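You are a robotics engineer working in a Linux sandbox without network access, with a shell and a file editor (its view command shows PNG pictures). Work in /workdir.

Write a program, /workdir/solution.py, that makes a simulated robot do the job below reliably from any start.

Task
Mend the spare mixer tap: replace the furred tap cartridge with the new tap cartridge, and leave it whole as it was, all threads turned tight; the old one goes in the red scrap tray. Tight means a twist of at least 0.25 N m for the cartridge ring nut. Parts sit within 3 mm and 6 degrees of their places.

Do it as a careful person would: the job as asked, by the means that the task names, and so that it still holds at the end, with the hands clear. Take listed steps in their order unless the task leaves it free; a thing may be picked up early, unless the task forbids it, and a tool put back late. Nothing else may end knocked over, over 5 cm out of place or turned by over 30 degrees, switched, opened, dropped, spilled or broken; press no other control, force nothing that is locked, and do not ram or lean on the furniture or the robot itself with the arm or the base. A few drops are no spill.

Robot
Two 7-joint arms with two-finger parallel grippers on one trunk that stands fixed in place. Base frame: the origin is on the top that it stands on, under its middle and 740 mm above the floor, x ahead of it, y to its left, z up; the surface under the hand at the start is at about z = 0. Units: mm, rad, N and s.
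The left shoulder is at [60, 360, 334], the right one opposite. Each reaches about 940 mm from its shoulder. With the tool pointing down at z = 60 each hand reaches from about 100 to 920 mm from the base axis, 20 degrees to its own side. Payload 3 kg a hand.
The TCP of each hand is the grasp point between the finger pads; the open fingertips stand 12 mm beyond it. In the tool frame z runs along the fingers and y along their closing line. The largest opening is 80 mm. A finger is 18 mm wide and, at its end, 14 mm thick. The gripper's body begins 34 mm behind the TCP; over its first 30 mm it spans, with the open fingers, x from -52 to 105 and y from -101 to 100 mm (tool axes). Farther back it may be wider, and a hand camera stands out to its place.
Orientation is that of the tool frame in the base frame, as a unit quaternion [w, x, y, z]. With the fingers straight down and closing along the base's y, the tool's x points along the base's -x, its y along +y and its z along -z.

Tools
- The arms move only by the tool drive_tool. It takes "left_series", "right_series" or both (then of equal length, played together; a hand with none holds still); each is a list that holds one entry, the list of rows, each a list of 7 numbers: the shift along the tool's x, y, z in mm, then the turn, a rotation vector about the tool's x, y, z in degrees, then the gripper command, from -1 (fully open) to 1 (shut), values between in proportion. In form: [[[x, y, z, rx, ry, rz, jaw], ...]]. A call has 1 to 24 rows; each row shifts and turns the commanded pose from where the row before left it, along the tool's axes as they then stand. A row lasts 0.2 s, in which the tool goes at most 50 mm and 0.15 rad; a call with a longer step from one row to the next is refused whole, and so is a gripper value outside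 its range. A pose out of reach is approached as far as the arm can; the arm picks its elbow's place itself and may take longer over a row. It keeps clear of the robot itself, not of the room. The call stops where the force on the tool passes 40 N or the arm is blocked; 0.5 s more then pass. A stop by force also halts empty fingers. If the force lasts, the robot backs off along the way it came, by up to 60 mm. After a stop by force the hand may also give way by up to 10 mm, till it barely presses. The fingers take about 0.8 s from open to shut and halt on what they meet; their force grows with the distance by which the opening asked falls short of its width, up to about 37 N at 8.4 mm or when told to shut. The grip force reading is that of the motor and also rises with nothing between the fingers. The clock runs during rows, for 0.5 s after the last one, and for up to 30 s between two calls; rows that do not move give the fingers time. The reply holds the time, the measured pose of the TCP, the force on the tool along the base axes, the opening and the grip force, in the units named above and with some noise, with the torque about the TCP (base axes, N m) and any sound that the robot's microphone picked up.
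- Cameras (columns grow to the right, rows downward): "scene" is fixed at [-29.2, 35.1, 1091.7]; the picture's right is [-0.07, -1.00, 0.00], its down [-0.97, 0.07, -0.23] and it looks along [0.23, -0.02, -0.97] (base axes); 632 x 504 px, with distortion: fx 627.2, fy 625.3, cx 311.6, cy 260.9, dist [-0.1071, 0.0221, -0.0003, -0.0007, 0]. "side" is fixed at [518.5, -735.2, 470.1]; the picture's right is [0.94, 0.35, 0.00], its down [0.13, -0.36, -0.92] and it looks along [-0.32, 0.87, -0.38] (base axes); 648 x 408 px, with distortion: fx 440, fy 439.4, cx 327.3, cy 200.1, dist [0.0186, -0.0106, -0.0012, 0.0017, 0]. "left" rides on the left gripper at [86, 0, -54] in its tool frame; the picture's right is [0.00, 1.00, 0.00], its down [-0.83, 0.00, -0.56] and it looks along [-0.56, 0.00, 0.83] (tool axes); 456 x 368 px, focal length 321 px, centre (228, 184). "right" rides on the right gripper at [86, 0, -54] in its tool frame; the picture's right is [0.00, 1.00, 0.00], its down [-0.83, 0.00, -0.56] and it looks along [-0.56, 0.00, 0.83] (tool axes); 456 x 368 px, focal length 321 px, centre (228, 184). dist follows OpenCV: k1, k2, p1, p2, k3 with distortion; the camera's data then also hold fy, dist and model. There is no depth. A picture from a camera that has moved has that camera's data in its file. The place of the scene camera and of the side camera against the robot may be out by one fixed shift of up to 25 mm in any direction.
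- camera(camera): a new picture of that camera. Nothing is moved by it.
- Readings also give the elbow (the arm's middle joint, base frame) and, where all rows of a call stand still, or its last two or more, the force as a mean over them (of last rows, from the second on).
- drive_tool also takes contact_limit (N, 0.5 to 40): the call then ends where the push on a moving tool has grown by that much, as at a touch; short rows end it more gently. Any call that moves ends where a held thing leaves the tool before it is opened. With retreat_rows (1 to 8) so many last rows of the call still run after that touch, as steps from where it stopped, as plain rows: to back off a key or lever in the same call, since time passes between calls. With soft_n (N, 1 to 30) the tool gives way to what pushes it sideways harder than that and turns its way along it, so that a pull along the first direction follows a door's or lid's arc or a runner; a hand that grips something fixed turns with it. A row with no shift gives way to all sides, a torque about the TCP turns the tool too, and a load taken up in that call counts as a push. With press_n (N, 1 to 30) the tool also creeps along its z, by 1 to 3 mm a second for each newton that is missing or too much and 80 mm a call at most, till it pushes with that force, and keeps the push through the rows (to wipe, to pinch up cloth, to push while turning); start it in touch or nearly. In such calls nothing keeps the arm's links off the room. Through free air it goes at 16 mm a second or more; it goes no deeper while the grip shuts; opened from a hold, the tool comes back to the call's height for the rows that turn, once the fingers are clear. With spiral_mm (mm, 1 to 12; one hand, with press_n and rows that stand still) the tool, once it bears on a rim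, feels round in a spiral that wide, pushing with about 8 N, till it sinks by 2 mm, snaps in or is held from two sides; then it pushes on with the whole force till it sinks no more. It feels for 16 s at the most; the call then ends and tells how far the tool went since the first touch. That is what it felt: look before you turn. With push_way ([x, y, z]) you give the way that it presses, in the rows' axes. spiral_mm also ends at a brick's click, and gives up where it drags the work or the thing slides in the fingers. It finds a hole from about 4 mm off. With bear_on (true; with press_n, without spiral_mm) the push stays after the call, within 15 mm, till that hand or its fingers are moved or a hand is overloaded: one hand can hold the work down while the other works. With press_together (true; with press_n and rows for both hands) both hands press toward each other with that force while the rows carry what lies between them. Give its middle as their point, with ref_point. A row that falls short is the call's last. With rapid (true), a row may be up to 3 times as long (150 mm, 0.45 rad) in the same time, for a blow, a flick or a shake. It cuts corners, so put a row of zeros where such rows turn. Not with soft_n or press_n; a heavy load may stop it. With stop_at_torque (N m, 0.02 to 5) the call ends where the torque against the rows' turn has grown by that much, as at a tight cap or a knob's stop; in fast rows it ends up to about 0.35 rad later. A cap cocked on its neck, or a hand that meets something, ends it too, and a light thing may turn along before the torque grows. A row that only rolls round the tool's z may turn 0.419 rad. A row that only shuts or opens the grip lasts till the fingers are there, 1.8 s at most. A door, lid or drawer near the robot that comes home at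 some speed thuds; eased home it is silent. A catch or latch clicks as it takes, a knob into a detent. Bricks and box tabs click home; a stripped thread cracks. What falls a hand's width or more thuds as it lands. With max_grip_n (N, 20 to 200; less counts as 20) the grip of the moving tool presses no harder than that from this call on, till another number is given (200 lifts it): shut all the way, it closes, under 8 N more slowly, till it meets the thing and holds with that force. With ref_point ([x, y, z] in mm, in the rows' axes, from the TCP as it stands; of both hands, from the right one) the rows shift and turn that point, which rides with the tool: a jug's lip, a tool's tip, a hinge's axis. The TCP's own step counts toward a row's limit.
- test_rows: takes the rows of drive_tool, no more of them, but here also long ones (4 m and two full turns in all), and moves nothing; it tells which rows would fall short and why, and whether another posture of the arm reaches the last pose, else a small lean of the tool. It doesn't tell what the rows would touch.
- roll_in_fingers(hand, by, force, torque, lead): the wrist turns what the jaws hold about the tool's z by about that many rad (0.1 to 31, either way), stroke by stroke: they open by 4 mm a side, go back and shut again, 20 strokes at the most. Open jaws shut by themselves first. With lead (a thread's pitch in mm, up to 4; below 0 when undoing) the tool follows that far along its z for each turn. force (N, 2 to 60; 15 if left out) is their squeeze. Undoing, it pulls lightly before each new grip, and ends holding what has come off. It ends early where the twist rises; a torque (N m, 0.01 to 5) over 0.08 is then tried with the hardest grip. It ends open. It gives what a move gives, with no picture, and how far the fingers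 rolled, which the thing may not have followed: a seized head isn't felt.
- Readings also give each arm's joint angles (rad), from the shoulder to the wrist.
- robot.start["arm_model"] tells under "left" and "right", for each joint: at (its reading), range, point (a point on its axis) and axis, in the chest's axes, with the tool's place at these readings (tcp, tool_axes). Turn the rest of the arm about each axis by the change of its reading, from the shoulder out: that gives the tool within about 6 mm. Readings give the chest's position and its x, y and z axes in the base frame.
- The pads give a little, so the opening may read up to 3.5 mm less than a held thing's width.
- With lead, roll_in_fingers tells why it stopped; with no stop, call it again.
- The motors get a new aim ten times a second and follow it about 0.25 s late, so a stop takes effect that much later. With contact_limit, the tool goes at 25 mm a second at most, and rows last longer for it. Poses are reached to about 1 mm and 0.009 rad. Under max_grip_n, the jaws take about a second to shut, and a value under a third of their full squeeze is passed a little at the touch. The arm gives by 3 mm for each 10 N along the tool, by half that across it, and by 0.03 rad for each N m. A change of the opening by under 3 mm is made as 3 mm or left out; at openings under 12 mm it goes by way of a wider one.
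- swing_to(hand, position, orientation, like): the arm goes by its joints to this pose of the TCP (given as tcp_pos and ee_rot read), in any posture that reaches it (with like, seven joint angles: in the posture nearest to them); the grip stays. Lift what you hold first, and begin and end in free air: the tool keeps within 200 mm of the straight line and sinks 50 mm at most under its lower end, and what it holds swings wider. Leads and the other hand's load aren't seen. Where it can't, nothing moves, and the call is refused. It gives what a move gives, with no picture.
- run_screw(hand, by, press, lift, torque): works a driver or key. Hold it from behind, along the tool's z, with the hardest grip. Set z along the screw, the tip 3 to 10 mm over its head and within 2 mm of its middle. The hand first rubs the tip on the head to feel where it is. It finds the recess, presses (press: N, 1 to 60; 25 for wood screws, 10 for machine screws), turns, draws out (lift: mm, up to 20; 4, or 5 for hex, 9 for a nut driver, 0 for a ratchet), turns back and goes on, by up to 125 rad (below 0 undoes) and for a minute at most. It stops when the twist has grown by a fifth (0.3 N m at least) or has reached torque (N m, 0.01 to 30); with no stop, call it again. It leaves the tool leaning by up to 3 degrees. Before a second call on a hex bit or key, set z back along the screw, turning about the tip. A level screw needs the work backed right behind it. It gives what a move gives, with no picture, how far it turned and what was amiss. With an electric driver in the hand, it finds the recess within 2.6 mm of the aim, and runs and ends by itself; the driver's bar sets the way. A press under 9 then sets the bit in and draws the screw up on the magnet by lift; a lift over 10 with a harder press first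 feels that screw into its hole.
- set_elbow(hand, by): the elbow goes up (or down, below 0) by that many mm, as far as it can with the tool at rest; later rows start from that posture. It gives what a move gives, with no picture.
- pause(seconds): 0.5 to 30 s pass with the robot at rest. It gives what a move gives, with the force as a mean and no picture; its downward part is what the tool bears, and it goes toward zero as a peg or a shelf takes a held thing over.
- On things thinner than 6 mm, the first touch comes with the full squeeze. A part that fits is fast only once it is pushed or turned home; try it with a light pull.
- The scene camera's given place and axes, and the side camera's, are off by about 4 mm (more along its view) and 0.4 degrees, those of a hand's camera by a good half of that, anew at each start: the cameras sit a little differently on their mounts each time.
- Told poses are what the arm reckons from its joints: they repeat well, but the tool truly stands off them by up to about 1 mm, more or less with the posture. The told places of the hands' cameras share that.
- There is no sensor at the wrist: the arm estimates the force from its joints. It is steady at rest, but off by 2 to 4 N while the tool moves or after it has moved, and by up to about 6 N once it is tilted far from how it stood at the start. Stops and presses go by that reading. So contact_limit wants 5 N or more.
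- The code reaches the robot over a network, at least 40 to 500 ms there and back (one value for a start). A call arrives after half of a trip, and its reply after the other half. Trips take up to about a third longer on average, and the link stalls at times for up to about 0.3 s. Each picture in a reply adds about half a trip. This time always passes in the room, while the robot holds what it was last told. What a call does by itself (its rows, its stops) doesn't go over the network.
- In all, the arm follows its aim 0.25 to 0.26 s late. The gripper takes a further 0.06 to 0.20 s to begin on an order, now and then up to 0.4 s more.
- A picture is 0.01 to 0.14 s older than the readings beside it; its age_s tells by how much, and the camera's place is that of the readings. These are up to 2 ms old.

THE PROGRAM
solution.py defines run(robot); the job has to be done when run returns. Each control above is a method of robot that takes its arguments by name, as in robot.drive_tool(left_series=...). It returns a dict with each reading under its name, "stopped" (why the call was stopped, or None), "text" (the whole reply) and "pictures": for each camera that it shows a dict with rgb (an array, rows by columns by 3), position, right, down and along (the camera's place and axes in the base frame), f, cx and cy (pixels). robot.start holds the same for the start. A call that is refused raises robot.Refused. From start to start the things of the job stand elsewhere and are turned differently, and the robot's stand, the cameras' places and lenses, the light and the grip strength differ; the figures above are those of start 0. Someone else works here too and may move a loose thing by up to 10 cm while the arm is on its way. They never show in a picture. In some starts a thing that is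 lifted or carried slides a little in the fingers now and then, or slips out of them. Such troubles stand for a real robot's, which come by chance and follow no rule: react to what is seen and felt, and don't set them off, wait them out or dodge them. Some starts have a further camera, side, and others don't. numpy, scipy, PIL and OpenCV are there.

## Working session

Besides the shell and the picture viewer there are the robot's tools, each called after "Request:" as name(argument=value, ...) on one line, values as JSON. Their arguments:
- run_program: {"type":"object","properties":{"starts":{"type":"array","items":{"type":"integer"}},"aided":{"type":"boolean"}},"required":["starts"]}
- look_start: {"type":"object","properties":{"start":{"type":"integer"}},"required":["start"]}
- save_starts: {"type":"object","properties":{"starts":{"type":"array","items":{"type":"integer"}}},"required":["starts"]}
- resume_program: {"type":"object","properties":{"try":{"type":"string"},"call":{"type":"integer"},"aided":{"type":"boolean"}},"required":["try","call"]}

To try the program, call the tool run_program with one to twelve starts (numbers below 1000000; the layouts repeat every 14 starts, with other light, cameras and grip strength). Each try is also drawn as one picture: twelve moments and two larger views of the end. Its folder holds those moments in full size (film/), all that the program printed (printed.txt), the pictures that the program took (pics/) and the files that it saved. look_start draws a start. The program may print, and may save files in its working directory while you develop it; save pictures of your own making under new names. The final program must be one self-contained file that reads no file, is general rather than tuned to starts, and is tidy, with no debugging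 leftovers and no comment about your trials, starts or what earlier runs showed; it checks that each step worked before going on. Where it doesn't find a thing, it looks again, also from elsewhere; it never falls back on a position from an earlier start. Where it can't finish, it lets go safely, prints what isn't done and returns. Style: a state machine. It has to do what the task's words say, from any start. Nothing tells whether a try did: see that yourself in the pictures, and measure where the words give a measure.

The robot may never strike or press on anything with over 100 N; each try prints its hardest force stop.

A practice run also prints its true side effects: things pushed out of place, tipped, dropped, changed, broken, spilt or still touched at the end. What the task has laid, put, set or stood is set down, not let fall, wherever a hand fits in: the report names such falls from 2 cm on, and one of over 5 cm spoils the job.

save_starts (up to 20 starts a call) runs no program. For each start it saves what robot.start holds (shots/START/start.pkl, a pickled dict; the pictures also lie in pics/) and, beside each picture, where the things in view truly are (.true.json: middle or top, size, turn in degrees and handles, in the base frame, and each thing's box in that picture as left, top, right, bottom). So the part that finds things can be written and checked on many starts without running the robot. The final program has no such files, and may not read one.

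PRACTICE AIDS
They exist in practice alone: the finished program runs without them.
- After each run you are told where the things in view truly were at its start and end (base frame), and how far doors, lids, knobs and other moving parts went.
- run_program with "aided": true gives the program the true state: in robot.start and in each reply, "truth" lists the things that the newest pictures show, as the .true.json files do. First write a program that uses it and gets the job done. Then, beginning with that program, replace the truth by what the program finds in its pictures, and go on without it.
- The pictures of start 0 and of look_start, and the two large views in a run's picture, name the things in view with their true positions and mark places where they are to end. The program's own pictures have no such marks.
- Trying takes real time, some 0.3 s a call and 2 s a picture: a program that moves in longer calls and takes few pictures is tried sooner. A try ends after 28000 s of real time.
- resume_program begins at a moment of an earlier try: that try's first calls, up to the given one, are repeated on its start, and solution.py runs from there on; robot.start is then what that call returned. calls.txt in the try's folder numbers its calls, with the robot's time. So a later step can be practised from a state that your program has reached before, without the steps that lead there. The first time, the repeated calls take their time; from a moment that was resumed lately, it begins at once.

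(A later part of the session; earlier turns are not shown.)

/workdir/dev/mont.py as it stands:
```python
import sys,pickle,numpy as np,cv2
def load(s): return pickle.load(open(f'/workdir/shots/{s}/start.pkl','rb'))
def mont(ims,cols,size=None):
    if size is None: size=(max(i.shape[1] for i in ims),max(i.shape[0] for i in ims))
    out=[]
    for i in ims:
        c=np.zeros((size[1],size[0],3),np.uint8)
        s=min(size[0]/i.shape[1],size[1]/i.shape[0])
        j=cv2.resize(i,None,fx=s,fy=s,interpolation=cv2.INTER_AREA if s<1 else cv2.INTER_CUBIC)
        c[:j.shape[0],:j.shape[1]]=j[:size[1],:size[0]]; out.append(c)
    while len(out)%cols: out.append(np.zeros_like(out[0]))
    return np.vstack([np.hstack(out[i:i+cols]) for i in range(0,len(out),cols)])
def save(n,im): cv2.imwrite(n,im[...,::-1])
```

```bash
cd /workdir; sed -n 400,760p dev/src/f_job.py
```

```text
            self.tap = Lie.standing(tap)
            self.room.things["tap"] = [block(tap, 150, 125)]
            self.arms.sort(key=lambda arm: abs(apart(tap, arm.shoulder) - 500))
        if tray is not None:
            self.place_tray(*tray[:2])
        if blue is not None:
            self.note(NEW, Lie.standing(blue))
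        small = [(thing.foot, half[0] + 10) for thing, half in ((self.tap, PLATE), (self.tray, TRAY)) if thing]
        self.room.map(self.overheads, self.close_views, small)

    def see_tap(self, view):
        """Where this picture shows the tap; seen from the pose of the work, it shares that pose's errors."""
        seated = [part for part in self.lies if self.on_tap(part)]
        found = fit(assembly(seated), self.tap, [view], (0.7, 0.7, 0.7, 0, 0, 0))
        return found.lie if found.share > SEEN else self.tap

    def see_again(self, part):
        """Check from close by that the part is where it was, and bring its lie up to date."""
        lie, view = self.lies[part], self.arm.look()
        found = search(part.solids, [lie], view, 14 if not self.on_tap(part) else 2, FLAT)
        if found.share > SEEN:
            self.note(part, found.lie)
        return found.share > SEEN or self.screwed > 0 and self.on_tap(part) or part is OLD and self.on_tap(part)

    def see_held(self, view):
        """Measure how the part lies in the fingers now: it may have slid down or swung."""
        tool, leeway = self.arm.tool(), (0.7, 2, 4, 0, 3, 0)
        guesses = [self.hold.nudged(np.array([*tool.axes[2] * -slide, 0, swing, 0]))
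                   for slide, swing in ((0, 0), (3.5, 0), (7, 0), (0, 7), (0, -7))]
        fits = [fit(self.part.solids, guess.out_of(tool), [view], leeway, tool) for guess in guesses]
        found = max(fits, key=lambda found: found.gain * (1.12 if found is fits[0] else 1))
        if found.share > 0.15:
            self.take_up(found.lie)

    def check_seat(self, part, z):
        """Tell whether a picture shows the part on the tap's axis at this height."""
        view = self.arm.look()
        tap = self.see_tap(view)
        found = best_of(fit(part.solids, Lie.standing(tap.foot, tap.foot[2] + z + rise, tap.heading), [view],
                            (0.3, 0.3, 3, 0, 0, 4)) for rise in (0, 4.5))
        error = found.lie.within(tap)
        return abs(error.foot[2] - z) < 2.5 and (part is not LEVER or abs(wrap(error.heading)) < 5)

    def shows_in_tray(self, view):
        """Tell whether this picture shows something of the old cartridge's size amid the tray's red."""
        points = GRID + 0.7 * TRAY_RIM * UP
        red = (view.from_above(view.red, points) > 0.5) & (apart(GRID, self.tray.foot) < 190)
        if not red.any():
            return False
        inside = cv2.fillConvexPoly(np.zeros(red.shape, np.uint8), cv2.convexHull(max(blobs(red), key=len)), 1)
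        other = cv2.erode(inside, disc(2)) & (view.from_above(~view.red & ~view.table, points) > 0.5)
        return cv2.morphologyEx(other, cv2.MORPH_OPEN, disc(2)).any()

    def find_tray(self, floor):
        """The tray is not where it was: go by the piece of it that shows, or look for it from above."""
        if floor is None:
            self.put_away(self.arm)
            found = spot_tray(self.overhead())
            self.bring_out(self.arm)
            if found is None:
                raise Trouble("the scrap tray is not to be seen")
        self.place_tray(*((floor, self.tray.heading) if floor is not None else found[:2]))

    def look_at(self, place, distance, unlike=None):
        """A hand's picture of a place from this far, if possible from another side than a given view; or None."""
        target = point(place, 110 if apart(place, self.tap.foot) < 30 else 15)
        poses = np.array([pose_at(target, target[2], yaw, pitch)
                          for yaw in np.arange(0, 360, 15.0) for pitch in (0, -15, -30, 15)])
        poses[:, :3] -= tool_axes(poses) @ (CAMERA + distance * CAMERA_AIM)
        poses[:, 2] = np.maximum(poses[:, 2], HAND_HEIGHT)
        costs = abs(poses[:, 4] + 5) / 3
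        if unlike:
            costs += np.maximum(75 - abs(wrap(poses[:, 3] - bearing(target - unlike.origin))), 0) / 2
        for arm in self.arms:
            total = costs + arm.cost(poses, 0, ["arms"] * (arm is not self.arm), 80.0)
            if np.isfinite(total).any():
                self.bring_out(arm).jaws(80.0, rest=1)
                if arm.reach(poses, total, 0) is not None:
                    return arm.look()
        return None

    def places_to_search(self, last):
        """Where a part was last, then what shows from above, then all over the table."""
        yield last
        for arm in self.arms:
            self.put_away(arm)
        yield from [spot for spot in spot_loose(self.overhead(), last, 900) if not self.explained(spot)][:5]
        places = GRID[40::40, 12::40].reshape(-1, 3)
        places = places[self.room.clearance(places, 0.0, self.arm, self.room.things) > 0]
        yield from places[np.argsort(apart(places, last))][:14]

    def explained(self, spot):
        return self.room.clearance(spot[None] + 20 * UP, 0.0, self.arm, ["unseen", "tray"])[0] < 4

    def surface(self, place):
        """The height of what a thing at this place rests on."""
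        for thing, half, z in ((self.tap, PLINTH, 18.0), (self.tap, PLATE, 6.5), (self.tray, TRAY, TRAY_FLOOR)):
            if (abs(thing.local(point(place, 0))[:2]) < half).all():
                return z
        return 0.0

    def guesses(self, part, view, place):
        """Fits of the part to what this picture shows round the place, the best first."""
        spots = [spot for spot in spot_loose(view, place, 180)
                 if not self.explained(spot) and view.project(spot)[1] < 0.8 * len(view.rgb)]
        fits = [search(part.solids, part.rests(spot, self.surface(spot)), view, 20, FLAT) for spot in spots[:5]]
        if apart(place, self.tap.foot) < 150:
            lies = [Lie.standing(self.tap.foot, part.seat + rise, heading) for rise in (0, 5, 10)
                    for heading in range(0, 360, 8 if part is LEVER else 360)]
            fits.append(search(part.solids, lies, view, 2, (2, 2, 4, 5, 5, 5)))
        return sorted((found for found in fits if found.share > 0.17), key=lambda found: -found.share)[:3]

    def confirm(self, part, guess, first):
        """Look at a guess closely from another side. Returns the part's lie, if both pictures show it."""
        place = guess.lie.at(part.middle)
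        second = self.look_at(place, 175, first)
        if second is None:
            return None
        lies = [guess.lie]
        if place[2] < 65:
            lies.append(search(part.solids, part.rests(place, self.surface(place)), second, 12, FLAT).lie)
        found = best_of(fit(part.solids, lie, [first, second], FLAT) for lie in lies)
        free = best_of(fit(part.solids, lie, [first, second], FREE) for lie in lies)
        if free.gain > 1.25 * found.gain and self.arm is self.worker:
            found = free
        pixels = second.project(found.lie.at(part.middle)).astype(int)
        blue = second.blue[max(pixels[1] - 25, 0):pixels[1] + 25, max(pixels[0] - 25, 0):pixels[0] + 25].mean() > 0.15
        return found.lie if found.share > SEEN and blue == (part is NEW) else None

    # Choosing poses.

    def poses_over(self, place, z):
        return np.array([pose_at(place, z, yaw) for yaw in np.arange(0, 360, 15.0)])

    def yaw_window(self, z, most, opening):
        """The widest range of yaw, up to the given one, through which the hand can turn over the tap."""
        arm = self.worker
        yaws = bearing(self.tap.foot - arm.shoulder) + arm.twist_middle + np.arange(-140, 141, 5.0)
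        poses = np.array([pose_at(self.tap.foot, z, yaw) for yaw in yaws])
        room = np.minimum(arm.clearance(poses, ["tap"] + [part.name for part in (LEVER, NUT, OLD, NEW)], opening), 45)
        for steps in range(most // 5, 5, -1):
            least = np.lib.stride_tricks.sliding_window_view(room, steps + 1).min(axis=1)
            first = np.argmax(least - abs(np.arange(len(least)) - len(least) / 2) / 10)
            if least[first] > 8:
                return yaws[first], yaws[first + steps]
        raise Stuck("there is no room to turn the hand over the tap")

    def lever_turn_costs(self, turns):
        """What speaks against holding the lever on the tap with the hand turned so against its handle."""
        poses = np.array([pose_at(self.tap.foot, LEVER.seat + LEVER.grip, self.tap.heading + turn) for turn in turns])
        costs = self.worker.cost(poses, HOVER, ["tap"] + [part.name for part in (LEVER, NUT, OLD, NEW)], 68.0)
        return costs + abs(wrap(np.array(turns))) / 12

    def grasps(self, part, lie):
        """Poses that take hold of the part, with its width at each and what speaks against each."""
        axis, floor, slanted = lie.axes[:, 2], part.lowest(lie), 8 < lie.tilt < 172
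        if slanted:
            yaws = bearing(axis) + np.array([0.0, 180.0])
        elif part is LEVER:
            yaws = bearing(lie.axes[:, 0]) + (LEVER_TURNS if lie.tilt < 90 else np.array([90, -90, 70, -70, 110, -110]))
        else:
            yaws = np.arange(0, 360, 15.0)
        against = np.zeros(len(yaws))
        if part is LEVER and lie.tilt <= 8:
            against = np.minimum(self.lever_turn_costs(LEVER_TURNS), 70) * 1.5
        options = []
        for (rank, (height, width)), (yaw, cost), pitch in product(enumerate(part.grips), zip(yaws, against), PITCHES):
            if pitch and self.on_tap(part) and not slanted:
                continue
            pose = np.r_[lie.at((0, 0, height)), yaw, pitch]
            rise = max(floor + 1 + fingertip_drop(pitch) - pose[2], 0)
            pose = raised(pose, rise)
            fingers = lie.local(Lie.of_tool(pose).at(FINGERS + np.sign(FINGERS) * [0, width / 2, 0]))
            if rise > 4 or any(solid.holds(fingers).any() for solid in part.solids):
                continue
            upright = wrap(pitch + np.degrees(np.arctan2(axis @ level(yaw), axis[2])) + 20) - 20
            if part is OLD:
                cost += abs(pitch)
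            else:
                cost += min(abs(upright), 25) * 1.2 + 2 * max(-45 - upright, upright - 20, 0)
            options.append((pose, width, cost + 12 * (rank if lie.tilt < 45 else len(part.grips) - 1 - rank)))
        if not options:
            raise Stuck(f"the {part.name} lies so that it cannot be gripped")
        return map(np.array, zip(*options))

    def upright_pitch(self):
        """The pitch at which the held part would be upright."""
        return wrap(20 - np.degrees(np.arctan2(self.hold.axes[0, 2], -self.hold.axes[2, 2]))) - 20

    def pose_for(self, place, z, yaw, pitch=None):
        """The pose that has the held part over the place, its lowest point at z; upright, if no pitch is given."""
        pose = pose_at(place, z, yaw, self.upright_pitch() if pitch is None else pitch)
        lie = self.hold.out_of(Lie((0, 0, 0), tool_axes(pose)))
        pose[:3] -= point(lie.at(self.part.middle) if lie.tilt > 8 else lie.foot, self.part.lowest(lie))
        return pose

    def can_set_down(self, pitch):
        pose = self.pose_for((0, 0), 0, 0, pitch)
        return pose[2] > fingertip_drop(pitch) - 1 and (Lie.of_tool(pose).at(HAND[:, :3])[:, 2] - HAND[:, 3]).min() > 4

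    def free_spots(self):
        """Poses that set the held part down as upright as can be, on free table where the worker can take it again."""
        arm, part = self.arm, self.part
        pitch = next(pitch for pitch in np.linspace(self.upright_pitch(), 0, 60) if self.can_set_down(pitch) or not pitch)
        places = GRID[::3, ::3].reshape(-1, 3)
        reach = apart(places, self.worker.shoulder)
        places = places[(places[:, 0] > 80) & (apart(places, self.tap.foot) < 520) & (reach > 320) & (reach < 780)]
        room = self.room.clearance(places + 15 * UP, 0.0, arm)
        between = np.linspace(places, self.tap.foot, 12) + 40 * UP
        usable = (room > 26) & (self.room.clearance(between, 0.0, arm, self.room.things).min(axis=0) > 0)
        wanted = 45 if abs(pitch - self.upright_pitch()) < 8 else 90
        places, costs = places[usable], (apart(places, self.tap.foot) / 12 - np.minimum(room, wanted) / 2)[usable]
        if not len(places):
            raise Stuck(f"there is no room for the {part.name}")

        yaws = np.arange(0, 360, 20.0)
        poses = places[:, None] @ np.eye(3, 5) + np.array([self.pose_for((0, 0), 0, yaw, pitch) for yaw in yaws])
        again = places[:, None] @ np.eye(3, 5) + np.array([pose_at((0, 0), part.grip, yaw) for yaw in yaws])
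        if part is LEVER:
            turn = LEVER_TURNS[self.lever_turn_costs(LEVER_TURNS).argmin()]
            again[..., 3] += self.hold.out_of(Lie.of_tool(pose_at((0, 0), 0, 0, pitch))).heading + turn
        load, arm.load = arm.load, NO_LOAD
        regrasp = self.worker.cost(again, HOVER, ["arms"] * (arm is not self.worker), 80.0)
        arm.load = load
        regrasp = regrasp if part is LEVER else regrasp.min(axis=1, keepdims=True)
        twisting = abs(arm.polar(poses)[..., 3] - arm.polar(arm.pose)[3]) / 30
        costs = costs[:, None] + twisting + np.minimum(regrasp, 200) + arm.cost(poses, 0, opening=70.0)
        best = np.arange(len(places)), costs.argmin(axis=1)
        return poses[best], costs[best]

    def tray_poses(self):
        """Poses that set the old cartridge down in the tray, standing or lying."""
        arm, poses, costs = self.arm, [], []
        outward = bearing(self.tray.foot - arm.shoulder)
        for pitch, twist in product(np.arange(-35, 21, 5.0), range(-120, 121, 30)):
            tilt = abs(wrap(pitch - self.upright_pitch()))
            if self.can_set_down(pitch):
                poses.append(self.pose_for(self.tray.foot + 8 * level(outward), TRAY_FLOOR, outward + twist, pitch))
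                costs.append(min(tilt, abs(tilt - 90)) * 0.8)
        poses = np.array(poses)
        return poses, costs + arm.cost(poses, HOVER, ["tray"], 50.0)

    # Going places.

    def put_away(self, arm):
        """An idle arm goes up and aside; one beside the tap points away from it, to leave the most room."""
        if arm.way_back is not None:
            return
        outward = np.sign(arm.shoulder[1])
        poses = arm.aloft(outward * np.arange(30.0, -70, -10))
        if not any(arm.travel(pose) for pose in poses[arm.clearance(poses) > arm.ROOMY]):
            if not arm.travel(arm.home):
                raise Stuck(f"the {arm.side} arm cannot withdraw")
        arm.swing(arm.pose)
        arm.way_back = arm.polar(arm.pose)[0]
        if self.tap and apart(self.tap.foot, arm.shoulder) < 420 and arm is not self.arms[0] and len(self.fitted) < 3:
            arm.sweep(outward * np.clip(abs(wrap(bearing(arm.shoulder - self.tap.foot))) - 10, 80, 150))

    def bring_out(self, arm):
        for other in self.arms:
            if other is not arm:
                self.put_away(other)
        if arm.way_back is not None:
            turn = arm.polar(arm.pose)[0]
            for turn in np.linspace(turn, arm.way_back, int(np.ceil(abs(turn - arm.way_back) / 50)) + 1)[1:]:
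                arm.swing(arm.aloft(turn))
        self.arm, arm.way_back = arm, None
        return arm

    # Handling.

    def approach(self, pose):
        if self.arm.move(pose, step=8, rest=2, contact_limit=12):
            raise Trouble(f"something is in the way of the {self.part.name}")
        self.arm.settle(0.8)

    def close_on(self, width):
        closed = self.arm.jaws(0.0, rest=5)
        if abs(closed - width) > 4.5:
            raise Trouble(f"the fingers closed to {closed:.0f} mm, not on the {self.part.name}")

    def lift(self, from_tap):
        arm, low = self.arm, self.part.lowest(self.held())
        if from_tap:
            top = STEM_TOP if self.on_tap(OLD) or self.on_tap(NEW) else MOUTH
            arm.move(raised(arm.pose, max(top + 14 - low, 14)), step=4, rest=1)
        else:
            arm.move(raised(arm.pose, CARRY_HEIGHT), step=10, rest=1)
        self.see_held(arm.look())

    def set_down(self, z):
        """Lower the held part till it touches the surface at this height, and let go. Returns how it lay then."""
        arm = self.arm
        self.see_held(arm.look())
        arm.move(raised(arm.pose, z - 2.5 - self.part.lowest(self.held())), step=4, rest=2, contact_limit=9)
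        lie = self.held()
        if self.part.lowest(lie) > z + 10:
            self.room.things[f"obstacle {len(self.room.things)}"] = [block(lie.foot, self.part.lowest(lie), 30)]
            raise Trouble(f"the {self.part.name} has touched something on its way down")
        arm.move(raised(arm.pose, max(arm.force()[2] - 2, 0) / STIFFNESS), rest=1)
        self.release()
        return lie

    def release(self):
        arm = self.arm
        width = float(arm.read("opening"))
        self.hold, arm.load = None, NO_LOAD
        arm.jaws(min(width + 9, 80), rest=2)
        arm.jaws(min(width + 26, 80), rest=1)
        arm.move(backed_off(arm.pose, 35))
        arm.move(raised(arm.pose, max(HOVER - 35, HAND_HEIGHT - arm.pose[2])), rest=1)
        arm.settle()

    def lower_and_let_go(self):
        if self.hold:
            self.arm.move(raised(self.arm.pose, -self.part.lowest(self.held())), step=5, contact_limit=9)
        if self.arm.opening == 0:
            self.release()

    def nut_pose(self, place, yaw):
        undone = THREAD_TURN - np.clip(self.screwed, 0, THREAD_TURN)
        return pose_at(place, NUT.seat + NUT.grip + THREAD_PITCH * undone / 360, yaw)

    def grip_nut(self, yaw, again=False):
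        """Take hold of the ring nut on its thread: coming from afar, or again after a stroke."""
        self.part, arm, pose = NUT, self.bring_out(self.worker), self.nut_pose(self.tap.foot, yaw)
        if again:
            arm.move(self.nut_pose(arm.pose, arm.pose[3]))
            arm.jaws(NUT.width + 16, rest=1)
            arm.drive(np.linspace(arm.pose, pose, int(np.ceil(abs(yaw - arm.pose[3]) / 22)) + 1)[1:])
            arm.settle()
        else:
            arm.jaws(NUT.width + 24)
            if arm.reach(pose[None], [0], HOVER) is None:
                raise Stuck("the hand cannot get at the ring nut")
            self.approach(pose)
            arm.pose = pose
        self.close_on(NUT.width)
        return arm

    def stroke(self, yaw, **options):
        """Turn the gripped nut to this yaw, following its thread; screwing on, bear on it a little."""
        arm = self.arm
        pose = raised(self.nut_pose(self.tap.foot, yaw), -1.5 * (yaw < arm.pose[3]))
        rows = int(np.ceil(abs(yaw - arm.pose[3]) / 12))
        return arm.drive([*np.linspace(arm.pose, pose, rows + 1)[1:], pose], **options)

    def press_lever(self):
        """Press the lever home with the shut fingers."""
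        arm = self.arm
        arm.jaws(0.0)
        arm.move(pose_at(self.tap.foot, LEVER.seat + 27 + FINGERTIP, arm.pose[3]), step=4, rest=2, contact_limit=9)
        arm.press(35, 6)
        arm.move(raised(arm.pose, 40))
        arm.jaws(68.0)


def run(robot):
    Job(robot).run()
```

```bash
cd /workdir; cat dev/log.py dev/dbg.py dev/lg.py dev/pv.py; ls runs; ls runs/032*
```

```text
# ---- dev only
import pickle, time as _time
np.set_printoptions(precision=1, suppress=True, linewidth=220)
class Spy:
    """Wraps the robot: prints each call, saves pictures with truth."""
    def __init__(s, robot, verbose=True):
        s.r=robot; s.start=robot.start; s.last=robot.start; s.Refused=robot.Refused; s.n=0; s.tag=''; s.log=[]; s.verbose=verbose
        s.truth={t['name']:t for t in robot.start.get('truth') or []}
    def __getattr__(s,name):
        def call(**kw):
            try: r=getattr(s.r,name)(**kw)
            except s.Refused as e:
                _p('   REFUSED',name,e); raise
            s.n+=1
            if name=='camera':
                c=kw['camera']; p=dict(r['pictures'][c]); p['rgb']=cv2.imencode('.png',p['rgb'][...,::-1])[1]
                for t in r.get('truth') or []: s.truth[t['name']]=t
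                import sys; f=sys._getframe(1); st=[]
                while f and len(st)<4: st.append(f.f_code.co_name); f=f.f_back
                rec=dict(n=s.n,cam=c,tag=s.tag,stack=st,pic=p,truth=r.get('truth'),rd={k:v for k,v in s.last.items() if k not in('pictures','truth','arm_model')})
                with open('log.pkl','ab') as o: pickle.dump(rec,o)
                if True: _p(f'  {s.n} pic {c} {st[1:3]}',' | '.join(f"{t['name'][:6]} {[int(v) for v in t['centre']]} {t['yaw']:.0f} {t['tilt']}" for t in r.get('truth') or [] if any(k in t['name'] for k in('cartridge','lever'))))
            elif name=='test_rows':
                bad=[v for k,v in r.items() if 'fall short' in k and v]
                if bad: _p(f'  {s.n} test short',str(bad)[:150])
            else:
                s.last=r; h=kw.get('hand') or ('left' if 'left_series' in kw else 'right')
                ex=[l for l in r['text'].split('\n') if not l.startswith(('chest','left_','right_','t:','right joints','left joints','stopped'))]
                R=Rotation.from_quat(np.roll(r[h+'_ee_rot'],-1)).as_matrix(); yaw=bearing(R[:,1])-90; pit=np.degrees(np.arctan2(R[:,2]@level(yaw),-R[2,2]))
                _p(f"  {s.n} {name[:5]} {h[0]} t{r['t']:.0f} {np.array(r[h+'_tcp_pos'])} {wrap(yaw):.1f} {pit:.1f} F{np.array(r.get(h+'_mean force',r[h+'_wrist_force']))} Mz{r[h+'_ft_torque'][2]} o{r[h+'_opening']} g{r[h+'_gripper_force']:.0f} q3 {r[h+'_joint angles'][2]:.1f}",(r['stopped'] or '')[:60],str(ex)[:120] if ex else '')
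            return r
        return call

# ---- dev only
VERBOSE=False
NAMES={LEVER:'mixer lever',NUT:'cartridge ring nut',OLD:'furred tap cartridge',NEW:'new tap cartridge'}
def _p(*a): open('dbg.txt','a').write(' '.join(str(x) for x in a)+'\n')
_fit=fit
def _wrap(name,cls=Job):
    f=getattr(cls,name)
    def g(s,*a,**k):
        n=s.robot.n; r=f(s,*a,**k)
        ex=''
        if name=='see_held': ex=f'{s.hold.foot} up {s.upright_pitch():.1f}'
        if name=='see_tap': ex=f'{r.foot-s.tap.foot}'
        if name in('see_again','confirm'): l=r if name=='confirm' else s.lies.get(a[0]); ex=f'{a[0].name} {l.foot} h{l.heading:.0f} t{l.tilt:.0f}' if l else ''
        if name=='guesses': ex=str([(f.lie.foot.round().tolist(),round(f.lie.tilt),round(float(f.share),2)) for f in r])
        _p('   ',s.robot.n,name,r if isinstance(r,(bool,np.bool_)) else '',ex,f'share {LAST[0].share:.2f}' if cls is Job else ''); return r
    setattr(cls,name,g)
LAST=[Fit(None,0,0)]
def fit(*a,**k):
    LAST[0]=_fit(*a,**k); return LAST[0]
for _n in 'see_held see_tap see_again confirm guesses check_seat shows_in_tray'.split(): _wrap(_n)
for _n in 'press roll'.split(): _wrap(_n,Arm)
def _state(name):
    f=getattr(Job,name)
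    def g(s):
        if name!='decide':
            _p(s.robot.n,f"t{s.robot.last['t']:.0f}",name.upper(),s.part.name if s.part else '',s.arm.side if s.arm else '')
            try: open(f'job{s.robot.n}.pkl','wb').write(pickle.dumps(dict(state=name,screwed=s.screwed,scrapped=s.scrapped,fitted=[p.name for p in s.fitted]))) if False else None
            except Exception: pass
        return f(s)
    setattr(Job,name,g)
for _s in State:
    if _s is not State.DONE: _state(_s.name.lower())
def run(robot):
    Job(Spy(robot,VERBOSE)).run()
import pickle,glob,cv2,numpy as np,sys
sys.path.insert(0,'/workdir/dev')
from mont import mont,save
def recs(run):
    d=glob.glob(f'/workdir/runs/{run}*')[0] if not run.startswith('/') else run
    out=[]
    try: f=open(d+'/log.pkl','rb')
    except FileNotFoundError: return out
    while True:
        try: r=pickle.load(f)
        except EOFError: break
        r['pic']['rgb']=cv2.imdecode(r['pic']['rgb'],1)[...,::-1].copy(); r['run']=d.split('/')[-1]; out.append(r)
    return out
def show(rs,cols,sc,out='/workdir/dev/m1.png'):
    ims=[]
    for r in rs:
        i=r.get('im',r['pic']['rgb']); i=cv2.rotate(i,cv2.ROTATE_180) if r['cam'] in('left','right') else i.copy()
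        cv2.putText(i,f"{r['run'][:3]}:{r['n']} {r['stack'][1]} {r.get('note','')}",(5,i.shape[0]-8),0,.55*i.shape[1]/456,(255,255,0),1); ims.append(i)
    save(out,mont(ims,cols,(int(456*sc),int(368*sc))))
if __name__=='__main__':
    rs=recs(sys.argv[1]); ns=[int(a) for a in sys.argv[4:]]
    show([r for r in rs if not ns or r['n'] in ns],int(sys.argv[2]),float(sys.argv[3]))
import sys,glob; sys.path.insert(0,'/workdir/dev')
from lg import *
exec(''.join(open(f).read() for f in sorted(glob.glob('/workdir/dev/src/[a-d]*_*.py'))))
np.set_printoptions(precision=2,suppress=True,linewidth=200)
def draw(view,solids,lie,sc=3,im=None,col=(255,0,255)):
    if im is None: im=cv2.resize(view.rgb,None,fx=sc,fy=sc,interpolation=cv2.INTER_CUBIC)
    o=Outline(solids,lie,view); p=(view.project(lie.at(o.places))+.5)*sc-.5
    for q in p: cv2.circle(im,(int(q[0]*8),int(q[1]*8)),8,col,-1,cv2.LINE_AA,3)
    return im,p
def crop(im,p,size):
    c=(p.min(0)+p.max(0))/2; h=max(np.ptp(p,axis=0).max()/2+12,30)
    M=np.array([[-size/2/h,0,size/2+c[0]*size/2/h],[0,-size/2/h,size/2+c[1]*size/2/h]])
    return cv2.warpAffine(im,M,(size,size),flags=cv2.INTER_AREA)
def tool(r):
    a=r['cam']; return Lie(r['rd'][a+'_tcp_pos'],Rotation.from_quat(np.roll(r['rd'][a+'_ee_rot'],-1)).as_matrix())
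def truth(r,name):
    return next((t for t in r['truth'] or [] if name in t['name']),None)
002_start0
003_start0
004_start0
005_start0
006_start0
007_start0
008_start0
009_start0
010_start0
011_start0
012_start0
013_start0
014_start0
017_start13
017_start2
018_start2
019_start14
020_start14
021_start14
021_start15
021_start16
021_start17
021_start18
021_start19
021_start20
021_start21
022_start15
023_start15
024_start14
024_start15
024_start25
025_start15
026_start19
027_start28
027_start29
027_start30
027_start31
027_start32
027_start33
027_start34
027_start35
027_start36
027_start37
027_start38
027_start39
028_start28
029_start29
029_start30
029_start31
030_start30
030_start33
031_start33
031_start35
032_start33
calls.txt
dbg.txt
film
film.png
log.pkl
pics
printed.txt
solution.py
```

```bash
cd /workdir; cat runs/032*/printed.txt; grep -v -E '^  [0-9]+ (drive|pic|set_e|swing|test)' runs/032*/dbg.txt | cut -c1-150
```

```text
fetch: the right arm was stopped: stopped in row 5 (right hand): the held thing left the tool; the commanded pose is now the measured one
Looking for the new cartridge.
Looking for the new cartridge.
Looking for the new cartridge.
mount: the fingers are empty
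Looking for the lever.
mount: the right arm was stopped: stopped in row 5 (right hand): the held thing left the tool; the commanded pose is now the measured one
recover: the fingers are empty
Looking for the lever.
The lever does not go on; taking it anew.
The tap has its new cartridge, and the old one is in the scrap tray.
0 t0 SURVEY  
18 t55 MEASURE_TAP  right
38 t81 FETCH lever right
    42 see_again True lever [259.2 239.4 113.5] h-270 t0 share 0.41
    44 see_again True lever [259.1 237.4 113.5] h-270 t0 share 0.38
    48 see_held  [-1.   0.7 10.9] up -5.6 share 0.21
48 t99 PARK lever right
    52 see_held  [-1.1  0.4 12.2] up -4.4 share 0.15
60 t120 UNSCREW ring nut right
    121 see_held  [-1.5 -0.7 14.8] up 0.5 share 0.26
121 t231 PARK ring nut right
    126 see_held  [-0.6  0.8 14.5] up 0.4 share 0.32
133 t253 FETCH old cartridge right
    138 see_again True old cartridge [259.8 240.3  61. ] h-270 t0 share 0.45
    140 see_again True old cartridge [259.8 240.7  61. ] h89 t0 share 0.41
    145 see_held  [-0.7  0.7 51.2] up -1.1 share 0.43
145 t270 SCRAP old cartridge right
    151 see_held  [-1.   0.3 51. ] up -1.6 share 0.47
    158 shows_in_tray True  share 0.47
158 t288 FETCH new cartridge right
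    163 see_again True new cartridge [126.4  31.4   0. ] h-0 t0 share 0.54
    166 see_again True new cartridge [126.1  31.5   0. ] h0 t0 share 0.58
169 t307 RECOVER new cartridge right
    171 see_held  [10.3 -0.2 50. ] up 11.7 share 0.02
171 t309 MOUNT new cartridge right
    176 see_held  [10.3 -0.2 50. ] up 11.7 share 0.08
    176 see_tap  [0. 0. 0.] share 0.07
    182 see_held  [10.3 -0.2 50. ] up 11.7 share 0.03
    182 see_tap  [0. 0. 0.] share 0.12
    191 press False  
    197 see_tap  [ 0.3  0.9 -0.8] share 0.32
    197 check_seat False  share 0.01
197 t349 SEARCH new cartridge right
    201 guesses  [([134.0, 154.0, 17.0], 90, 0.61), ([290.0, 298.0, 24.0], 90, 0.19)] share 0.18
    205 confirm  new cartridge [133.9 153.6  17.3] h-22 t90 share 0.50
205 t359 FETCH new cartridge right
    210 see_again True new cartridge [133.8 153.7  17.3] h-22 t90 share 0.54
    213 see_again True new cartridge [133.3 153.3  17.3] h-22 t90 share 0.47
    219 see_held  [-21.4   0.3   2.3] up -89.0 share 0.33
219 t378 MOUNT new cartridge right
219 t378 PARK new cartridge right
    223 see_held  [-21.9   0.2   2.1] up -88.9 share 0.49
229 t398 SEARCH new cartridge right
    233 guesses  [([387.0, 71.0, 17.0], 90, 0.54)] share -0.02
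    237 confirm  new cartridge [387.2  71.2  17.3] h-33 t90 share 0.51
237 t407 FETCH new cartridge right
    241 see_again True new cartridge [387.2  70.7  17.3] h-32 t90 share 0.55
    244 see_again True new cartridge [387.8  70.   17.3] h-32 t90 share 0.41
    248 see_held  [-19.8   0.5   9. ] up -67.6 share 0.24
248 t424 MOUNT new cartridge right
248 t424 PARK new cartridge right
    251 see_held  [-20.7   0.7   9.4] up -67.3 share 0.29
257 t441 SEARCH new cartridge right
    262 guesses  [([396.0, 96.0, 0.0], 0, 0.47)] share 0.11
    267 confirm  new cartridge [396.7  95.9   0. ] h1 t0 share 0.45
267 t453 FETCH new cartridge right
    272 see_again True new cartridge [396.9  95.8   0. ] h0 t0 share 0.56
    275 see_again True new cartridge [397.   95.8   0. ] h-0 t0 share 0.59
    279 see_held  [ 0.1  0.7 50.4] up 0.3 share 0.28
279 t470 MOUNT new cartridge right
    283 see_held  [-0.2  1.  50.4] up 0.7 share 0.47
    283 see_tap  [ 0.   0.2 -0.6] share 0.39
    290 press False  
    296 see_tap  [0.  0.2 0.4] share 0.51
    296 check_seat True  share 0.46
296 t494 FETCH ring nut right
    301 see_again True ring nut [279.7  75.5   0. ] h-96 t0 share 0.48
301 t499 FETCH ring nut right
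    305 see_again True ring nut [279.6  75.3   0. ] h-97 t0 share 0.51
    308 see_again True ring nut [279.5  75.3   0. ] h-97 t0 share 0.45
    312 see_held  [-0.7  0.4 13.6] up -0.1 share 0.47
312 t514 MOUNT ring nut right
    317 see_held  [-1.8 -0.5 13.6] up -1.2 share 0.30
    317 see_tap  [-0.3  0.3 -0.4] share 0.40
    321 press False  
    327 see_tap  [ 0.1  0.4 -0.2] share 0.40
    327 check_seat True  share 0.29
327 t537 TIGHTEN ring nut right
  379 roll_ r t648 [260.3 239.6  96.8] 97.5 0.4 F[ 1.6 -1.8 -3.8] Mz0.14 o73.9 g0 q3 0.2 the twist at the wrist rose to the torque asked for ['fingers
    379 roll True  
    384 see_tap  [0.  0.2 0.5] share 0.47
    384 check_seat True  share 0.19
384 t653 FETCH lever right
    388 see_again True lever [416.8 280.4   0. ] h72 t0 share 0.22
    390 see_again True lever [415.4 277.8   0. ] h71 t0 share 0.57
    396 see_held  [ 1.3  0.5 12.3] up 6.9 share 0.05
396 t670 MOUNT lever right
398 t672 RECOVER lever right
400 t676 SEARCH lever right
    404 guesses  [([411.0, 281.0, 0.0], 0, 0.34)] share 0.10
    408 confirm  lever [411.2 282.1   0. ] h84 t0 share 0.29
408 t687 FETCH lever right
    413 see_again True lever [410.3 280.4   0. ] h83 t0 share 0.41
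    415 see_again True lever [410.7 280.6   0. ] h84 t0 share 0.46
    419 see_held  [-1.4  0.6 12.9] up -0.0 share 0.15
419 t705 MOUNT lever right
421 t707 RECOVER lever right
422 t709 RECOVER lever right
424 t713 SEARCH lever right
    429 guesses  [([369.0, 283.0, 0.0], 0, 0.41), ([287.0, 285.0, 27.0], 90, 0.34)] share 0.06
    434 confirm  lever [368.  283.2   0. ] h-4 t0 share 0.28
434 t729 FETCH lever right
    440 see_again True lever [368.8 283.3   0. ] h-4 t0 share 0.48
    442 see_again True lever [368.4 283.6   0. ] h-4 t0 share 0.36
    447 see_held  [-3.4 -0.1 14.4] up -12.2 share 0.47
447 t752 MOUNT lever right
447 t752 PARK lever right
    450 see_held  [-3.9  0.5 13.9] up -12.2 share 0.32
457 t772 FETCH lever right
    461 see_again True lever [417.  256.3   0. ] h63 t0 share 0.23
    465 see_again True lever [415.7 254.3   0. ] h63 t0 share 0.55
    470 see_held  [ 2.2  0.4 12.7] up 7.1 share 0.11
470 t789 MOUNT lever right
    474 see_held  [ 1.8  0.2 12.3] up 7.1 share 0.26
    474 see_tap  [0.1 0.3 0.7] share 0.47
    479 see_held  [ 1.4  0.5 12.3] up 6.2 share 0.26
    479 see_tap  [-0.1  0.7  0.6] share 0.47
    484 see_held  [ 1.3  0.7 12.8] up 5.3 share 0.25
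    484 see_tap  [-0.2  0.3  0.5] share 0.45
    488 see_held  [ 1.   0.6 12.6] up 4.5 share 0.23
    488 see_tap  [-0.1  0.3  0.5] share 0.46
    494 see_held  [ 0.2  0.1 13.8] up 4.1 share 0.17
    494 see_tap  [-0.1  0.2  0.8] share 0.45
    500 see_held  [ 0.   0.7 13.7] up 4.1 share 0.36
    500 see_tap  [-0.   0.2  0.8] share 0.45
504 t832 PARK lever right
    510 see_held  [-0.8  0.4 14.5] up 3.8 share 0.30
516 t853 FETCH lever right
    521 see_again True lever [343.9  85.9   0. ] h60 t0 share 0.32
    523 see_again True lever [343.7  85.1   0. ] h60 t0 share 0.49
    528 see_held  [ 1.1  0.3 12.8] up 6.3 share 0.18
528 t868 MOUNT lever right
    533 see_held  [-0.7  0.4 11.6] up -0.6 share 0.28
    533 see_tap  [0.  0.4 0.4] share 0.47
    539 see_held  [-1.4  0.3 12.2] up -0.7 share 0.30
    539 see_tap  [-0.   0.1  1. ] share 0.46
    546 press True  
    552 see_tap  [ 0.1 -0.   0. ] share 0.51
    552 check_seat True  share 0.47
552 t901 INSPECT  right
    556 shows_in_tray True  share 0.47
```

```bash
cd /workdir; sed -n '/^158 /,/^197 /p' runs/032*/dbg.txt | cut -c1-230; python3 dev/lg.py 032 4 0.9 163 166 171 176 44 48 52 396 419 447 470 474
```

```text
158 t288 FETCH new cartridge right
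  159 drive r t290 [ 278.9 -245.1  118.3] 28.0 -20.0 F[ 2.   0.5 -3.5] Mz-0.05 o57.6 g0 q3 -0.0  
  161 drive r t295 [144.7  33.4 134.2] -179.9 12.0 F[ 1.3 -1.9 -1.5] Mz-0.07 o57.6 g0 q3 0.1  
  162 drive r t296 [146.   33.7 135.4] -179.9 12.0 F[ 0.8 -2.  -2.9] Mz-0.15 o57.6 g0 q3 0.1  
  163 pic right ['see_again', 'g'] new ta [128, 31, 34] 96 0 | cartri [272, 85, 13] -156 0 | mixer  [427, 311, 16] 161 0
    163 see_again True new cartridge [126.4  31.4   0. ] h-0 t0 share 0.54
  164 drive r t300 [132.8  31.3  78.6] -179.9 12.0 F[ 2.3 -0.   0.2] Mz0.02 o57.6 g0 q3 0.1  
  165 drive r t301 [131.9  31.8  77.6] -179.9 12.0 F[2.1 0.  0.4] Mz-0.06 o57.6 g0 q3 0.1  
  166 pic right ['see_again', 'g'] new ta [128, 31, 34] 96 0 | cartri [272, 85, 13] -156 0 | mixer  [427, 311, 16] 161 0
    166 see_again True new cartridge [126.1  31.5   0. ] h0 t0 share 0.58
  167 drive r t304 [125.5  31.2  49.9] -179.9 12.0 F[ 2.9 -0.7 -1.1] Mz0.01 o57.6 g0 q3 0.1  
  168 drive r t306 [126.1  31.3  51.1] 179.9 11.7 F[ 1.8 -2.1  1.9] Mz-0.11 o22.3 g44 q3 0.1  
  169 drive r t307 [125.3  31.5  88.8] 179.9 11.6 F[ 3.1 -0.2 -3.6] Mz0.0 o8.4 g44 q3 0.1 stopped in row 5 (right hand): the held thing left the tool; 
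169 t307 RECOVER new cartridge right
  170 drive r t309 [125.2  31.  113.8] 179.9 11.7 F[ 1.4 -1.1 -3.7] Mz0.02 o8.4 g44 q3 0.1  
  171 pic right ['recover', 'g'] new ta [124, 34, 69] 100 5 | cartri [272, 85, 13] -156 0 | mixer  [427, 311, 16] 161 0
    171 see_held  [10.3 -0.2 50. ] up 11.7 share 0.02
171 t309 MOUNT new cartridge right
  173 drive r t311 [124.8  30.8 164.8] 179.9 11.7 F[ 0.5 -0.7 -4.7] Mz0.12 o8.4 g44 q3 0.1  
  174 drive r t315 [259.3 239.6 164.9] 75.1 12.0 F[ 1.  -2.4 -2.1] Mz0.1 o8.4 g44 q3 -0.2  
  175 drive r t316 [259.4 240.1 165.6] 75.2 11.7 F[ 1.5 -1.9 -3.4] Mz0.03 o8.4 g44 q3 -0.2  
  176 pic right ['mount', 'g'] new ta [255, 222, 127] -5 37 | cartri [272, 85, 13] -156 0 | mixer  [427, 311, 16] 161 0
    176 see_held  [10.3 -0.2 50. ] up 11.7 share 0.08
    176 see_tap  [0. 0. 0.] share 0.07
  177 drive r t318 [259.8 240.4 151. ] 74.6 11.2 F[ 1.7 -1.9  0.1] Mz0.21 o8.4 g44 q3 -0.2  
  178 drive r t319 [258.2 239.7 150.8] 75.2 11.8 F[ 2.7 -1.4 -0.1] Mz0.21 o8.4 g44 q3 -0.2  
  179 drive r t320 [259.9 240.1 150.9] 75.2 11.7 F[ 1.6 -1.9  0.4] Mz0.2 o8.4 g44 q3 -0.2  
  180 drive r t324 [260.9 242.2 118.5] 75.1 12.1 F[ 1.4 -2.3 -0.9] Mz0.1 o8.6 g44 q3 -0.2 stopped in row 15 (right hand): the force on the tool change 
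  181 drive r t326 [261.  242.  166.3] 75.1 12.1 F[ 1.2 -0.6 -4. ] Mz0.27 o8.6 g44 q3 -0.2  
  182 pic right ['mount', 'g'] new ta [253, 212, 160] -18 104 | cartri [272, 85, 13] -156 0 | mixer  [427, 311, 16] 161 0
    182 see_held  [10.3 -0.2 50. ] up 11.7 share 0.03
    182 see_tap  [0. 0. 0.] share 0.12
  183 drive r t328 [259.2 239.6 150.7] 75.2 11.6 F[ 1.4 -0.8 -1.2] Mz0.35 o8.6 g44 q3 -0.2  
  184 drive r t329 [259.6 240.3 151.1] 75.2 11.6 F[ 1.4 -1.7 -3. ] Mz0.28 o8.6 g44 q3 -0.2  
  185 drive r t333 [259.7 241.3 115.4] 75.2 11.6 F[ 3.9 -0.7  5.5] Mz0.31 o8.6 g44 q3 -0.1 stopped in row 16 (right hand): the force on the tool change 
  186 drive r t334 [260.  242.3 114.8] 75.2 11.6 F[ 0.9 -3.3  2.9] Mz0.28 o8.6 g44 q3 -0.1  
  187 drive r t336 [260.1 243.1 112.3] 75.1 11.9 F[ 2.2 -0.6  3.9] Mz0.24 o8.6 g45 q3 -0.1  
  188 drive r t338 [260.3 243.5 111.4] 75.1 11.8 F[ 1.1 -0.3  9.2] Mz0.22 o8.6 g44 q3 -0.1  
  189 drive r t340 [260.7 244.7 110.5] 75.2 11.8 F[ 1.1  0.7 13.9] Mz0.25 o8.6 g44 q3 -0.1  
  190 drive r t341 [260.9 245.5 109.8] 75.2 11.8 F[ 1.8  1.6 20.7] Mz0.26 o8.6 g44 q3 -0.1  
  191 drive r t343 [260.7 244.5 110.5] 75.2 12.1 F[3.9 4.4 5.7] Mz0.24 o8.6 g44 q3 -0.1  
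    191 press False  
  192 drive r t344 [260.6 244.4 110.6] 75.2 12.1 F[ 0.9 -3.1 -1.8] Mz0.11 o17.5 g0 q3 -0.1  
  193 drive r t346 [260.6 244.4 110.6] 75.2 12.1 F[ 0.9 -3.2 -1.9] Mz0.11 o34.6 g0 q3 -0.1  
  194 drive r t347 [257.9 234.5 138.7] 75.2 11.6 F[ 2.4  0.2 -1.6] Mz0.18 o34.6 g0 q3 -0.1  
  195 drive r t348 [258.3 233.9 168.7] 75.2 11.6 F[ 1.8 -1.3 -3.8] Mz0.11 o34.6 g0 q3 -0.1  
  196 drive r t349 [257.4 234.5 166.3] 75.2 11.6 F[ 2.1 -1.9 -1.9] Mz0.23 o34.6 g0 q3 -0.1  
  197 pic right ['check_seat', 'g'] new ta [115, 127, 17] -35 90 | cartri [280, 75, 13] -140 0 | mixer  [427, 311, 16] 161 0
    197 see_tap  [ 0.3  0.9 -0.8] share 0.32
    197 check_seat False  share 0.01
197 t349 SEARCH new cartridge right
```

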